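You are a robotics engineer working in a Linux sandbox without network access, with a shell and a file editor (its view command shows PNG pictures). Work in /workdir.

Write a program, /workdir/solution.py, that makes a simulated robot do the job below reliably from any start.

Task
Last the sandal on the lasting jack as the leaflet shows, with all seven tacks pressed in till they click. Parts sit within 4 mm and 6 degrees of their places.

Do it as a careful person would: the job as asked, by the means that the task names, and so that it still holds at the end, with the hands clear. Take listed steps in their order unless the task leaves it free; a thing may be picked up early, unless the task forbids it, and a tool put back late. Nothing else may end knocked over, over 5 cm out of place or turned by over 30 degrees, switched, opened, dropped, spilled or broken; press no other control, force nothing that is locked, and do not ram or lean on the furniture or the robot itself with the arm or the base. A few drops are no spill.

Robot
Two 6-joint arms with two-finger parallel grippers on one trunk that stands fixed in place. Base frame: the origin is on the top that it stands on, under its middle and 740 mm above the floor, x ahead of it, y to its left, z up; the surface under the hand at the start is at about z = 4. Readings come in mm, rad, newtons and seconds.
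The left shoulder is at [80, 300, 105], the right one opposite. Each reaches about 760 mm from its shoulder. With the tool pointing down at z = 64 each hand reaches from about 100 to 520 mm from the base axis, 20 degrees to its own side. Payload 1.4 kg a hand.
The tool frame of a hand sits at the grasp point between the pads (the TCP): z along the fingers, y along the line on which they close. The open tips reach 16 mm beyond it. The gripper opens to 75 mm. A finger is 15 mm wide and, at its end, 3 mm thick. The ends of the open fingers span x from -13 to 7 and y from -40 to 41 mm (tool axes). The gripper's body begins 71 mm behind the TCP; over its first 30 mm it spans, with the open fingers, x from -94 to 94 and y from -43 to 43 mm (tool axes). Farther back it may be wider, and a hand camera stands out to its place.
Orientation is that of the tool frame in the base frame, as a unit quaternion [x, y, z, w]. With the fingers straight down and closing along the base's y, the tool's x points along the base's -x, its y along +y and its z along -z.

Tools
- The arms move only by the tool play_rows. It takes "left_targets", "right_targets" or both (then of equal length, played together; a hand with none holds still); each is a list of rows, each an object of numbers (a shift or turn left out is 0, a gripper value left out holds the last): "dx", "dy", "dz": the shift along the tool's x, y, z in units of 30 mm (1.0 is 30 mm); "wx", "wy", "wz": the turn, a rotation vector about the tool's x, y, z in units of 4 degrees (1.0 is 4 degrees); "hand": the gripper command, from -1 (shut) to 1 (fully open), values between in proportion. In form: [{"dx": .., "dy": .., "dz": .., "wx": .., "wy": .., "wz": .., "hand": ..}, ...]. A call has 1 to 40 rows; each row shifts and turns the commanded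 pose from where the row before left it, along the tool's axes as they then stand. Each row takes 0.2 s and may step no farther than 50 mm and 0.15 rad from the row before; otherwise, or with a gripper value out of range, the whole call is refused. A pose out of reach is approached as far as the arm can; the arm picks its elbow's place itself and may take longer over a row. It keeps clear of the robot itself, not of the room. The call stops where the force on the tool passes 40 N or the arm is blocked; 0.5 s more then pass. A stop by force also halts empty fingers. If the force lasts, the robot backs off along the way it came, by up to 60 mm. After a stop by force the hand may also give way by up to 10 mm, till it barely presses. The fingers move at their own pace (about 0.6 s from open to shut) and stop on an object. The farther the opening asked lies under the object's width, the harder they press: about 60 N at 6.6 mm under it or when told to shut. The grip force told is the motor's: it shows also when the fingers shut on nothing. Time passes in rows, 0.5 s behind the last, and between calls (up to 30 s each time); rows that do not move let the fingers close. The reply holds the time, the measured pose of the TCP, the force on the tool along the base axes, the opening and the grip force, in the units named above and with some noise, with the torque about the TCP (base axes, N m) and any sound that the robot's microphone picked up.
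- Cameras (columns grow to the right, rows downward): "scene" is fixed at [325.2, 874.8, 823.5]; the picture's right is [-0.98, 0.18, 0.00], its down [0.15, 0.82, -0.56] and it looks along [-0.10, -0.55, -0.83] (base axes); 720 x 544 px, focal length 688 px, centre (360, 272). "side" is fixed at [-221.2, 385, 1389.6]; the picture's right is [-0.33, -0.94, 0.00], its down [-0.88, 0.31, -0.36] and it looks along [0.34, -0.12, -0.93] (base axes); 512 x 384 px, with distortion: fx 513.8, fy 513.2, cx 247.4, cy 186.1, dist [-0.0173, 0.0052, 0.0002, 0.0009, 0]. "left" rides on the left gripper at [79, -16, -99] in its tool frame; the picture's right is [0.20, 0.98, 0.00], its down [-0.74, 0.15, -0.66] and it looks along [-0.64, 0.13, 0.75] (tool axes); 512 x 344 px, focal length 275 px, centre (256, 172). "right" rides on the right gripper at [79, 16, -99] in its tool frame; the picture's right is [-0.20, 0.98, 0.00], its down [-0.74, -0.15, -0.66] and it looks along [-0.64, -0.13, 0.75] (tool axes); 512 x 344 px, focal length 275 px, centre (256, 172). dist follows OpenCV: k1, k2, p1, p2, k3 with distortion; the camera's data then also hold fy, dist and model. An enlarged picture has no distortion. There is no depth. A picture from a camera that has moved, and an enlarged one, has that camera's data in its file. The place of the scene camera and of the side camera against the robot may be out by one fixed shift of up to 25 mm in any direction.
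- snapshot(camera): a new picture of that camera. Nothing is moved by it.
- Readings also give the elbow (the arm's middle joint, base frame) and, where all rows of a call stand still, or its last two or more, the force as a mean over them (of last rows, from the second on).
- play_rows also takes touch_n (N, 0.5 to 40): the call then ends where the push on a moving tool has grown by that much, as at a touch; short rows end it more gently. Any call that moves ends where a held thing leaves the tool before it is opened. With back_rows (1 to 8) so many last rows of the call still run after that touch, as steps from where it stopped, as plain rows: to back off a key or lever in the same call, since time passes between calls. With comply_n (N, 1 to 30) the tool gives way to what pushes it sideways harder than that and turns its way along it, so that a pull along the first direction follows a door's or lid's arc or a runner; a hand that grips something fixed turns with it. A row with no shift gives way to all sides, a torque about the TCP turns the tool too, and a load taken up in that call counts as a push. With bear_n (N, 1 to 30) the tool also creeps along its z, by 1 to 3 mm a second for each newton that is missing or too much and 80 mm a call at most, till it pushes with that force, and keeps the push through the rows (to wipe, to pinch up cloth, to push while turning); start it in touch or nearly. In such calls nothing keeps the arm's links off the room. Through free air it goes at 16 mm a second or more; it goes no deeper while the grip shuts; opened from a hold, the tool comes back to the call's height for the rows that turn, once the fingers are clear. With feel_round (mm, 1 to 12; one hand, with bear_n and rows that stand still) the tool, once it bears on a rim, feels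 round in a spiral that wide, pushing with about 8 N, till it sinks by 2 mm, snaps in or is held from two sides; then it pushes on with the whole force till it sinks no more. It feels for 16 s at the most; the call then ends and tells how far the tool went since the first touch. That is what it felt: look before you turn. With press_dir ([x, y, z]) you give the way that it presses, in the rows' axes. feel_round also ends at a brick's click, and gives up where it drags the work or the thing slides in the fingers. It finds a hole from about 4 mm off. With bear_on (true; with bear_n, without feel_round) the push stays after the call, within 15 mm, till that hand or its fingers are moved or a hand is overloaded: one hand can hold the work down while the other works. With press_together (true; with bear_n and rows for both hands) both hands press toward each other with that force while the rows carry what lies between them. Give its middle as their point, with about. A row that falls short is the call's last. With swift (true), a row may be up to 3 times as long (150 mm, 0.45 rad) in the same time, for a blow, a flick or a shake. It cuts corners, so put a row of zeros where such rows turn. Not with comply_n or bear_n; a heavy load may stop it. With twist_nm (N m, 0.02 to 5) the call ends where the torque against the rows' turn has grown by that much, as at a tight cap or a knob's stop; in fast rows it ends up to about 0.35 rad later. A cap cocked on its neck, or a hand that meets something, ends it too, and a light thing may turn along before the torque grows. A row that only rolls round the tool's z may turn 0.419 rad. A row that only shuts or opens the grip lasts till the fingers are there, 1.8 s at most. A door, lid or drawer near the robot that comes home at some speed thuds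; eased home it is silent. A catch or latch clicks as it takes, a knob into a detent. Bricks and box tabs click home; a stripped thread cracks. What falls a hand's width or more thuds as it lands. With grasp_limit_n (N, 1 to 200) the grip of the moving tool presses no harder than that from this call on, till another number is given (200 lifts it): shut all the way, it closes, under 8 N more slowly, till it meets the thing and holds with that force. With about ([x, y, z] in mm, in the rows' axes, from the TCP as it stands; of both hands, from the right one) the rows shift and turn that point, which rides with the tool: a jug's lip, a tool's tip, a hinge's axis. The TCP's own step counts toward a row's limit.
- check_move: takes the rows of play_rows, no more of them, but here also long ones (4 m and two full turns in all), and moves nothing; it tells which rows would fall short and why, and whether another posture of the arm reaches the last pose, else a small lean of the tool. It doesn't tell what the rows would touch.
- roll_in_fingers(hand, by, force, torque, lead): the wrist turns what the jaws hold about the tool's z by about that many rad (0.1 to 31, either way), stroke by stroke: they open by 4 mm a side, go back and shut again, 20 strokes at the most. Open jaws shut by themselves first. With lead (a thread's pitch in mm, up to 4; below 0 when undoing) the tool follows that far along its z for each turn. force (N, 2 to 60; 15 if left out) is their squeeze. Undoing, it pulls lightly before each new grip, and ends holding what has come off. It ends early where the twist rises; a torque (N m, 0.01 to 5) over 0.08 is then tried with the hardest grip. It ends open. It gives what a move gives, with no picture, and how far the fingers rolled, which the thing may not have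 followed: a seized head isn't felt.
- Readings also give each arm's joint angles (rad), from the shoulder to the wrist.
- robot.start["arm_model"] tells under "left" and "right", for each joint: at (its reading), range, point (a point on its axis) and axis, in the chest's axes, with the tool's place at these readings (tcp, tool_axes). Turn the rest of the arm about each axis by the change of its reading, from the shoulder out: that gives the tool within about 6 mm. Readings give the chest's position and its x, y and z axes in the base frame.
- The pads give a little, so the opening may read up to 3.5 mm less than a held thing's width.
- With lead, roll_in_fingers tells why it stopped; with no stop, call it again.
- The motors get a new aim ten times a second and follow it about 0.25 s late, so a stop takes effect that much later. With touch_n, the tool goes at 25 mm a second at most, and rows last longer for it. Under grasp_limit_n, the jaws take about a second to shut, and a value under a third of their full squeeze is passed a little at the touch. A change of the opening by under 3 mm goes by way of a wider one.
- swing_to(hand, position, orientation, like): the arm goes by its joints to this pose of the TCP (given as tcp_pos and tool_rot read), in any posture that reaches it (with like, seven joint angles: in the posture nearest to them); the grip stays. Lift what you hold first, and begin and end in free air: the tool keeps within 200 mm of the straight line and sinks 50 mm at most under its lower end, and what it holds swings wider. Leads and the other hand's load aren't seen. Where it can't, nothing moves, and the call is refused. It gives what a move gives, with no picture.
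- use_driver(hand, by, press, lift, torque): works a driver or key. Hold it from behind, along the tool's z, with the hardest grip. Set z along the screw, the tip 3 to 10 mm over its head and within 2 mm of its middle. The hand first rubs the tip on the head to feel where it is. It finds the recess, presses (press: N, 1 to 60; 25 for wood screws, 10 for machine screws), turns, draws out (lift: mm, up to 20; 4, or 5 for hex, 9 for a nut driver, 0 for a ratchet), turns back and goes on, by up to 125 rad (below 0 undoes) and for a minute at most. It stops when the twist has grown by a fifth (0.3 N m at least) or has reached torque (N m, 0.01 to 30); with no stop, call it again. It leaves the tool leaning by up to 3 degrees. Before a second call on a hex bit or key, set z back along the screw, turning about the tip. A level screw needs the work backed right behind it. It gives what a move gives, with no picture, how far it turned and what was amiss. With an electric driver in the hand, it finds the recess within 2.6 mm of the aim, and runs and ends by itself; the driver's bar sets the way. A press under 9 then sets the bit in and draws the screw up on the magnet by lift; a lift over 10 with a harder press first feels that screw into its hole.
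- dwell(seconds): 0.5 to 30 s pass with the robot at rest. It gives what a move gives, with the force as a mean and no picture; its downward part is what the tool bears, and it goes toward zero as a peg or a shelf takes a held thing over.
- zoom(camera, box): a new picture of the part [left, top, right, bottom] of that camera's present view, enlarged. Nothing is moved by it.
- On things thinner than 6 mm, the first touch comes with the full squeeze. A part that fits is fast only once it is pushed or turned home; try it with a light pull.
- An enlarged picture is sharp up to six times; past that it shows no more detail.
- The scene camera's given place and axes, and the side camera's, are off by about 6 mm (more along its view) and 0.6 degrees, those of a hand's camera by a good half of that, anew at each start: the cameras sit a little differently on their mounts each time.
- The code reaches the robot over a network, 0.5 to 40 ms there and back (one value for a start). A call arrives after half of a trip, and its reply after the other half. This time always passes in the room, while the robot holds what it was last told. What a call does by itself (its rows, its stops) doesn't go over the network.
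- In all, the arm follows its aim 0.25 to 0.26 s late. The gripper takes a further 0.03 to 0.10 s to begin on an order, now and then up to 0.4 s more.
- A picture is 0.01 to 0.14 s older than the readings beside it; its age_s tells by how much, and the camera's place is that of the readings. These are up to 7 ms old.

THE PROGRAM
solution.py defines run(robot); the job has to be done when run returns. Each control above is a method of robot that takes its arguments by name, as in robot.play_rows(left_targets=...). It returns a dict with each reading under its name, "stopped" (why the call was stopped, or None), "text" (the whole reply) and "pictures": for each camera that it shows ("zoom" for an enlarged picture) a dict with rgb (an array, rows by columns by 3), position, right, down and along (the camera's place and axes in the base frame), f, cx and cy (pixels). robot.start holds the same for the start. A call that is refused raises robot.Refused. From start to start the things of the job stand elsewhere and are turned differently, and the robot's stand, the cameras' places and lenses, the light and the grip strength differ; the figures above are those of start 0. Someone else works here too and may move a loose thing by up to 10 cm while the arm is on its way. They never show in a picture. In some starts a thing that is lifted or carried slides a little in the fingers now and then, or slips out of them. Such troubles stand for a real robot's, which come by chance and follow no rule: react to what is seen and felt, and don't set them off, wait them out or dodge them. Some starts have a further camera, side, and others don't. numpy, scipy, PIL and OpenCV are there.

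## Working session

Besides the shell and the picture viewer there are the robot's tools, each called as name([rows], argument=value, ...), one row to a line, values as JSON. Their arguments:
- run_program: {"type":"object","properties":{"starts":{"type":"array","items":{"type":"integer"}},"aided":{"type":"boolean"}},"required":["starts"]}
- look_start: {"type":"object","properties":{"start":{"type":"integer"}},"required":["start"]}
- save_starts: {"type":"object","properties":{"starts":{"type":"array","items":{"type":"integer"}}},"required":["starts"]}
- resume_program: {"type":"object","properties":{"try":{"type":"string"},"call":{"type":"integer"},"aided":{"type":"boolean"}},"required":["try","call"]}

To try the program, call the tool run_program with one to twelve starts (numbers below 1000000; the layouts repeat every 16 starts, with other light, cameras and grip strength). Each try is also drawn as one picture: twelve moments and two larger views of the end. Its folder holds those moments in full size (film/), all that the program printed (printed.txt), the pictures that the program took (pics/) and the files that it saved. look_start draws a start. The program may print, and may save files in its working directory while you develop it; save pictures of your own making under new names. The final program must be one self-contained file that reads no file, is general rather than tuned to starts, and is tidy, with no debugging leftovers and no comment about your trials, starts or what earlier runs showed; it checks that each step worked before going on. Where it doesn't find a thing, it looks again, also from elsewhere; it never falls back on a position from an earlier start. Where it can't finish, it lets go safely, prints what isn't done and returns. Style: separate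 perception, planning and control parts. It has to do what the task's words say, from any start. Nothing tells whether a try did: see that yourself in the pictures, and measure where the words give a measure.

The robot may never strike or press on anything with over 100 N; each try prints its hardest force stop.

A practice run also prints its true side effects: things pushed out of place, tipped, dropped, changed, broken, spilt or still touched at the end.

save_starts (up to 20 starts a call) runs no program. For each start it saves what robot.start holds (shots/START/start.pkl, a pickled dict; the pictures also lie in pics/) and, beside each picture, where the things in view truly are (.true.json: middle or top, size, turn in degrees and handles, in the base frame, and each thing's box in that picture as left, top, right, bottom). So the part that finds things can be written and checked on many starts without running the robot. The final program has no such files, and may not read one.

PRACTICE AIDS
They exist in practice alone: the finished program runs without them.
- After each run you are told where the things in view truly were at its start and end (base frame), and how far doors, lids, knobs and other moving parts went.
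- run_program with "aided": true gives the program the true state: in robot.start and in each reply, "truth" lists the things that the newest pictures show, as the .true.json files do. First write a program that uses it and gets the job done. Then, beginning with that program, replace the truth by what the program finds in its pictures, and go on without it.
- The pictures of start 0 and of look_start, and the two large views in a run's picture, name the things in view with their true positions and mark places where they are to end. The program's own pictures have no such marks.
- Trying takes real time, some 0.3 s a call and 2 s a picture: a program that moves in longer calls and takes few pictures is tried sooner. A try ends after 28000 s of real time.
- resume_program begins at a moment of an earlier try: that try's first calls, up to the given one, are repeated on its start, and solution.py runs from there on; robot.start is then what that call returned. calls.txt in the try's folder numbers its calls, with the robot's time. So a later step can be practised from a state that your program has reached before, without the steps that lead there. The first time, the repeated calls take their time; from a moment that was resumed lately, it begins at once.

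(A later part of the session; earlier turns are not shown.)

```bash
cd /workdir && grep -n "^[A-Z_, ]* = " src/a_geom.py src/b1_parts.py src/d1_room.py src/c3_search.py | cut -c1-220; grep -n "^def \|^class \|    def " src/a_geom.py src/d1_room.py src/c3_search.py src/c1_calib.py | cut -c1-160; sed -n '/^class Body/,$p' src/c2_fit.py
```

```text
src/a_geom.py:19:X, Y, Z = np.eye(3)
src/a_geom.py:20:DEG = math.pi / 180
src/a_geom.py:37:    T = np.eye(4)
src/a_geom.py:71:    R = rot(vector)
src/a_geom.py:100:    K = np.cross(np.eye(3), axis)
src/a_geom.py:108:    JOINTS = [0, 1, 3, 4, 5, 6]
src/a_geom.py:135:        T = self.level
src/a_geom.py:138:            R = axis_rotations(self.axes[j], q[..., j] - self.at[j])
src/a_geom.py:141:            T = T @ step
src/a_geom.py:150:        F = self.frames(q)
src/a_geom.py:157:        T = inv(self.level) @ T
src/a_geom.py:158:        R = T[..., :3, :3]
src/b1_parts.py:10:LAST_SECTIONS = np.array([      # x, depth, half widths at the shares of the depth in LAST_LEVELS
src/b1_parts.py:19:LAST_LEVELS = np.array([0, 0.2, 0.45, 0.68, 0.85, 0.96, 1])
src/b1_parts.py:20:INSOLE_OUTLINE = [(0, 5.1), (3, 11.4), (10.8, 19.4), (21.4, 23.7), (46, 25.8), (86, 26.1), (101, 27.6), (116, 31.5),
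src/b1_parts.py:22:HOLES = {"vamp strap": [(140, -27), (140, 27)], "toe band": [(185, -24), (185, 24)],
src/b1_parts.py:24:PINS = (64, 108)
src/b1_parts.py:25:INSOLE, SHEET, SHANK = 2.4, 1.8, 1.5        # thicknesses
src/b1_parts.py:26:TAB_TOP = INSOLE + SHEET
src/b1_parts.py:27:TACK_PIN, TACK_HEAD = 14.0, 12.0
src/b1_parts.py:28:LAST_ON_JACK = pose([-52.7, 0, 135])
src/b1_parts.py:29:LAST_WEIGHT, LAST_BALANCE = 4.0, (97, 0, -25)       # N, and where it acts
src/b1_parts.py:30:LAST_ON_STAND = pose([-206.1, 145.3, 88])
src/b1_parts.py:31:MIRROR = np.diag([1.0, -1, 1, 1])
src/b1_parts.py:70:VAMP_RIMS = strap_rims(
src/b1_parts.py:73:BAND_RIMS = strap_rims(
src/b1_parts.py:100:JACK = joined([box([-64.3, 64.3], [-49.8, 39.1], [0, 8.2]), box([-36.3, 72.2], [-13.6, 13.6], [52.4, 60.2]),
src/b1_parts.py:103:STAND = box([-204, -80], [115, 175], [0, 14]) + posts(-155.8, 145.3, 14)
src/b1_parts.py:104:RACKS = [([-196, -130], [-65, 65], [0, 18]),                                            # tack block
src/b1_parts.py:108:BENCH = joined([JACK, STAND] + [box(*rack) for rack in RACKS])
src/b1_parts.py:109:NEIGHBOURS = [([380, 800], [-85, 460], [40, 70]), ([430, 800], [280, 300], [0, 300]),    # the next job's kit, the wall
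src/b1_parts.py:111:LEAFLET = box([-154, 267], [0, 200], [-20, 312]).moved(pose([0, 275, 0], rot(X * -30.8 * DEG)))
src/b1_parts.py:112:NEXT_TABLES = joined([box([-480, -333], [y, y + 150], [-1, 0]) for y in range(-330, 400, 150)] + [box([380, 460], [-85, 400], [0, 40])])
src/b1_parts.py:113:WORK_AREA = np.array([[-400, -290], [385, 330]])
src/b1_parts.py:115:FINGER_LOOK = np.array([        # z, the rear and front x, the inner y, the outer y at the rear and at the front
src/b1_parts.py:120:FINGER_SECTIONS = np.array([    # the room that a finger takes: z, the rear and front x, the inner and outer y
src/b1_parts.py:124:FINGER_CORNERS = np.array([(x, y, z) for z, rear, front, inner, outer in FINGER_SECTIONS
src/b1_parts.py:126:FINGERTIP, OPEN = 16.0, 75.0
src/d1_room.py:7:AMPLE = 20.0        # more room than this is not told apart
src/d1_room.py:8:LEAST_MARGIN = 0.06
src/d1_room.py:19:FINGER_BALLS = np.array([(-5, 0, -4, 24), (-14, 0, -45, 40), (-64, 0, -56, 42)], float)
src/d1_room.py:20:LINK_SHARES = np.array([        # of the shoulder, the elbow, the forearm's end, the wrist's motor and the wrist
src/d1_room.py:24:LINK_RADII = np.array([42, 42, 42, 44, 50, 56, 60, 54, 46, 42, 44, 42], float)
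src/d1_room.py:69:GUARDED_BALLS = np.array([(0, -20, 10, 11), (0, 20, 10, 11), (-60, 0, -45, 35), (0, 0, -85, 47), (80, 0, -85, 16),
src/c3_search.py:7:HUES = {    # the logarithms of red and of blue over green, less those of the bench; then their spreads
src/c3_search.py:11:GREY_PARTS = {SHANK_PART, VAMP, BAND}
src/c3_search.py:12:SURE = 0.8      # the merit of a fit that needs no further look
src/c3_search.py:67:        P = lens @ (inv(view.pose) @ self.frame)[:3]
src/c3_search.py:159:                T = pose(rotation=rot(Z * yaw)) @ rest
src/c3_search.py:160:                T = shifted(T, (self.middle - apply(T, part.tinted.mean(0))) * [1, 1, 0])
src/a_geom.py:23:def unit(v):
src/a_geom.py:28:def rot(vector):
src/a_geom.py:32:def rotvec(matrix):
src/a_geom.py:36:def pose(position=(0, 0, 0), rotation=None):
src/a_geom.py:44:def twist(v):
src/a_geom.py:49:def inv(T):
src/a_geom.py:53:def apply(T, points):
src/a_geom.py:57:def carried(poses, points):
src/a_geom.py:62:def shifted(T, by):
src/a_geom.py:70:def turned_about(T, point, vector):
src/a_geom.py:75:def frame_zy(position, z, y):
src/a_geom.py:82:def gap(A, B):
src/a_geom.py:88:def blend(A, B, share):
src/a_geom.py:93:def compass(count):
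src/a_geom.py:98:def axis_rotations(axis, angles):
src/a_geom.py:105:class Kinematics:
src/a_geom.py:110:    def __init__(self, model, chest):
src/a_geom.py:131:    def frames(self, q):
src/a_geom.py:145:    def forward(self, q):
src/a_geom.py:148:    def joint_lines(self, q):
src/a_geom.py:155:    def inverse(self, T):
src/a_geom.py:182:    def margin(self, q):
src/d1_room.py:11:def hand_balls(side):
src/d1_room.py:27:class Obstacles:
src/d1_room.py:30:    def __init__(self, clouds, floor=0.0):
src/d1_room.py:37:    def ball_room(self, centres, radii):
src/d1_room.py:41:    def finger_room(self, tool, opening):
src/d1_room.py:52:    def hand_room(self, tools, opening, balls):
src/d1_room.py:62:def tip_height(tools, opening):
src/d1_room.py:73:def guarded_room(kin, q):
src/d1_room.py:75:    def off_rod(a, b):
src/d1_room.py:86:def link_balls(arm, q):
src/d1_room.py:92:def posture_room(arm, q, opening, obstacles, load=None):
src/d1_room.py:108:def finger_cloud(opening):
src/d1_room.py:112:def ball_cloud(centres, radii):
src/d1_room.py:119:def hand_clouds(arm, tool, opening):
src/d1_room.py:124:def arm_clouds(arm, q, opening):
src/d1_room.py:130:def furniture_clouds():
src/d1_room.py:135:def robot_shape(arms):
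src/d1_room.py:142:def joint_span(a, b):
src/d1_room.py:147:def plan_route(arm, goal, opening, obstacles, load=None):
src/d1_room.py:151:    def room(q):
src/d1_room.py:156:    def clear(q):
src/d1_room.py:161:    def passable(i, j):
src/c3_search.py:15:def hues(view):
src/c3_search.py:22:def bench_hue(views):
src/c3_search.py:30:def likeness(view, part):
src/c3_search.py:39:def open_sight(view):
src/c3_search.py:47:def sight_past(view, ignored):
src/c3_search.py:57:class Block:
src/c3_search.py:60:    def __init__(self, frame, low, high, cell):
src/c3_search.py:64:    def spread(self, view, image):
src/c3_search.py:71:    def votes(self, views, part, ignored):
src/c3_search.py:79:    def at(self, values, points):
src/c3_search.py:83:    def points(self):
src/c3_search.py:87:def blobs(part, views, ignored, block, count):
src/c3_search.py:99:def best_views(views, middle, radius, count):
src/c3_search.py:101:    def merit(view):
src/c3_search.py:110:def edge_field(view, pixels):
src/c3_search.py:124:def edge_scores(mesh, T, middle, shifts, view, tolerance):
src/c3_search.py:135:class Search:
src/c3_search.py:138:    def __init__(self, part, middle, views, ignored=(), blockers=()):
src/c3_search.py:146:    def colour(self, poses):
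src/c3_search.py:149:    def resting(self):
src/c3_search.py:170:    def tumbled(self):
src/c3_search.py:189:    def fitted(self, T, sigma, rarity=0.0):
src/c3_search.py:195:    def best(self, expected=()):
src/c3_search.py:207:def distinct(part, poses, count):
src/c3_search.py:215:def shade(part, T, view):
src/c3_search.py:224:def spun_like(T, other):
src/c3_search.py:230:def squeezed(in_hand, planned):
src/c3_search.py:236:def find_jack(views):
src/c3_search.py:246:def work_block(jack, top, cell):
src/c3_search.py:250:def find_parts(part, views, jack, known, count, ignored, rejected):
src/c3_search.py:270:def blind_spot(views, jack, explained, visited, hunting):
src/c1_calib.py:7:class Calibration:
src/c1_calib.py:14:    def __init__(self, kin, told_mount):
src/c1_calib.py:18:    def gravity(self, q):
src/c1_calib.py:29:    def error(self, q, heading=0, values=None):
src/c1_calib.py:33:    def mount(self, values=None):
src/c1_calib.py:36:    def tool(self, q, heading=0, values=None):
src/c1_calib.py:39:    def joints(self, T):
src/c1_calib.py:49:class Viewpoint:
src/c1_calib.py:52:    def __init__(self, picture, mount, hand, beside=None):
src/c1_calib.py:57:    def hand_of(self, name):
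src/c1_calib.py:60:    def project(self, points):
src/c1_calib.py:64:    def rays(self, pixels):
src/c1_calib.py:68:    def on_level(self, pixels, z):
src/c1_calib.py:72:    def blockers(self):
src/c1_calib.py:78:    def inside(self, pixels, border=0):
src/c1_calib.py:82:class View(Viewpoint):
src/c1_calib.py:85:    def __init__(self, picture, calibration, heading, hand, beside=None):
src/c1_calib.py:91:    def update(self):
src/c1_calib.py:98:def silhouette(view, mesh, T):
src/c1_calib.py:108:def hand_mask(view, border=1.0):
src/c1_calib.py:116:def told_pose(picture):
src/c1_calib.py:121:def nearest_point(origins, rays):
src/c1_calib.py:126:def keypoints(view):
src/c1_calib.py:136:def link_keypoints(views, features, tolerance, ratio):
src/c1_calib.py:161:def chain_links(pairs):
src/c1_calib.py:164:    def root(node):
src/c1_calib.py:177:def adjust_bundle(views, features, tracks, loose, ties=()):
src/c1_calib.py:193:    def cameras(x):
src/c1_calib.py:205:    def summed(index, n, terms):
src/c1_calib.py:261:def finger_tie(views):
src/c1_calib.py:269:    def miss(values):
src/c1_calib.py:276:def calibrate(views):
class Body:
    """A shape to be fitted. sigma tells how far it may stray from its pose, along and about the base axes.

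    For a shape in a hand (the holder is the arm's name), the pose and the axes are those of the tool frame.
    """

    def __init__(self, mesh, T, sigma, holder=None):
        self.mesh, self.pose, self.sigma, self.holder = mesh, T, np.array(sigma, float), holder
        self.centre = (mesh.points.min(0) + mesh.points.max(0)) / 2

    def frame(self, view):
        return view.hand_of(self.holder).tool if self.holder else np.eye(4)

    def scale(self, view):
        return view.f / max(np.linalg.norm(apply(self.frame(view) @ self.pose, self.centre) - view.pose[:3, 3]), 30)

    def strays(self, T):
        """How far a pose strays, in sigmas, and how that changes with a twist of the pose."""
        R = T[:3, :3]
        stray = np.r_[apply(T, self.centre) - apply(self.pose, self.centre), rotvec(R @ self.pose[:3, :3].T)]
        return stray / self.sigma, np.block([[R, R @ np.cross(self.centre, np.eye(3))], [np.zeros((3, 3)), R]]) / self.sigma[:, None]


def fit_shapes(bodies, views, reach, blockers=(), samples=260, own_hand=False, offsets=None):
    """Moves shapes by up to about reach (mm) till their edges lie on those of the pictures.

    The result holds for the arm as it stood in the last view; at the other stands, the arms may have been a little off.
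    If offsets are given (a pose for each stand), the fit starts from them and brings them up to date.
    """
    poses, own, datum = [body.pose for body in bodies], 6 * len(bodies), views[-1].hand
    pivot = pose(apply(bodies[0].frame(views[-1]) @ poses[0], bodies[0].centre))
    holders = [body.holder for body in bodies if body.holder]
    hands = {hand.stand: hand for view in views[::-1] for hand in [view.hand] + [view.hand_of(name) for name in holders]}
    stands, slips = list(hands), np.zeros((len(hands), 6))
    looseness = [min(0.5 + gap(hand.tool, datum.tool)[0] / 200, 1) if hand.name == datum.name else 1.9 if offsets is None else 4
                 for hand in hands.values()]
    stiffness = 1 / np.outer([1e-3] + looseness[1:], [0.6] * 3 + [0.12 * DEG] * 3).ravel() ** 2
    for k, stand in enumerate(stands):
        if k and stand in (offsets or ()):
            offset = inv(pivot) @ offsets[stand] @ pivot
            slips[k] = np.r_[offset[:3, 3], rotvec(offset)]

    def slipped(n, view):
        """The stands that bear on where a view shows a body, each with its sign."""
        holding = [(stands.index(view.hand_of(bodies[n].holder).stand), 1)] if bodies[n].holder else []
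        return [(stands.index(view.stand), -1)] + holding

    def placed(n, view):
        return pivot @ twist(sum(sign * slips[k] for k, sign in slipped(n, view))) @ inv(pivot) @ bodies[n].frame(view) @ poses[n]

    floor, fits = 2.5 / max(body.scale(view) for body in bodies for view in views), [Fit(T) for T in poses]
    for level in np.geomspace(max(reach, floor), floor, int(math.log(max(reach / floor, 1)) / 0.6) + 2):
        found = []
        for (n, body), view in itertools.product(enumerate(bodies), views):
            others = [(other.mesh, placed(m, view)) for m, other in enumerate(bodies) if not other.holder]
            spacing = max(2.5, min(np.ptp(body.mesh.points, axis=0).max() * body.scale(view), 500) * 5 / samples)
            outline = Outline(body.mesh, placed(n, view), view, list(blockers) + others, spacing, own_hand)
            if len(outline.points) > 3:
                pixels = max(level * body.scale(view), 2.5)
                found.append((n, view, outline, pixels) + outline.profiles(view, pixels * 1.3))
        for narrow in (0.55, 0.42, 0.32):
            H, pull = np.diag(np.r_[np.zeros(own), stiffness]), np.r_[np.zeros(own), stiffness * slips.ravel()]
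            tally = np.zeros((len(bodies), 3))
            for n, view, outline, pixels, where, strength in found:
                T = placed(n, view)
                c = apply(inv(view.pose) @ T, outline.points)
                flat = c[:, :2] / c[:, 2:]
                moved = ((view.f * flat + view.centre - outline.pixels) * outline.normals).sum(1)
                miss, weight, best = pull_to_edges(where, strength, moved, narrow * pixels)
                push = view.f / c[:, 2:] * np.c_[outline.normals, -(outline.normals * flat).sum(1)] @ view.pose[:3, :3].T
                J = np.zeros((len(c), len(H)))
                J[:, 6 * n:6 * n + 6] = np.c_[push @ T[:3, :3], np.cross(outline.points, push @ T[:3, :3])]
                for k, sign in slipped(n, view):
                    J[:, own + 6 * k:own + 6 * k + 6] += sign * np.c_[push, np.cross(apply(inv(pivot) @ T, outline.points), push)]
                weighted = J.T * weight / (narrow * pixels * 1.5) ** 2
                H, pull = H + weighted @ J, pull + weighted @ miss
                tally[n] += np.minimum(best * 2, 1).sum(), len(c), len(c) / outline.possible
            for n, body in enumerate(bodies):
                stray, J = body.strays(poses[n])
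                H[6 * n:6 * n + 6, 6 * n:6 * n + 6] += J.T @ J
                pull[6 * n:6 * n + 6] += J.T @ stray
            steps = -np.linalg.solve(H, pull).reshape(-1, 6)
            poses, slips = [T @ twist(step) for T, step in zip(poses, steps)], slips + steps[len(bodies):]
            fits = [Fit(T, good / max(count, 1), seen) for T, (good, count, seen) in zip(poses, tally)]
    if offsets is not None:
        offsets.update({stand: pivot @ twist(slip) @ inv(pivot) for stand, slip in zip(stands, slips)})
    for n, fit in enumerate(fits):  #D
        fit.slips = {s: v.round(1)[:3].tolist() for s, v in zip(stands, slips)}  #D
        fit.drawn = {view: placed(n, view) for view in views}  #D
    return fits


def fit_shape(mesh, T, views, reach, sigma, blockers=(), holder=None, **options):
    return fit_shapes([Body(mesh, T, sigma, holder)], views, reach, blockers, **options)[0]
```

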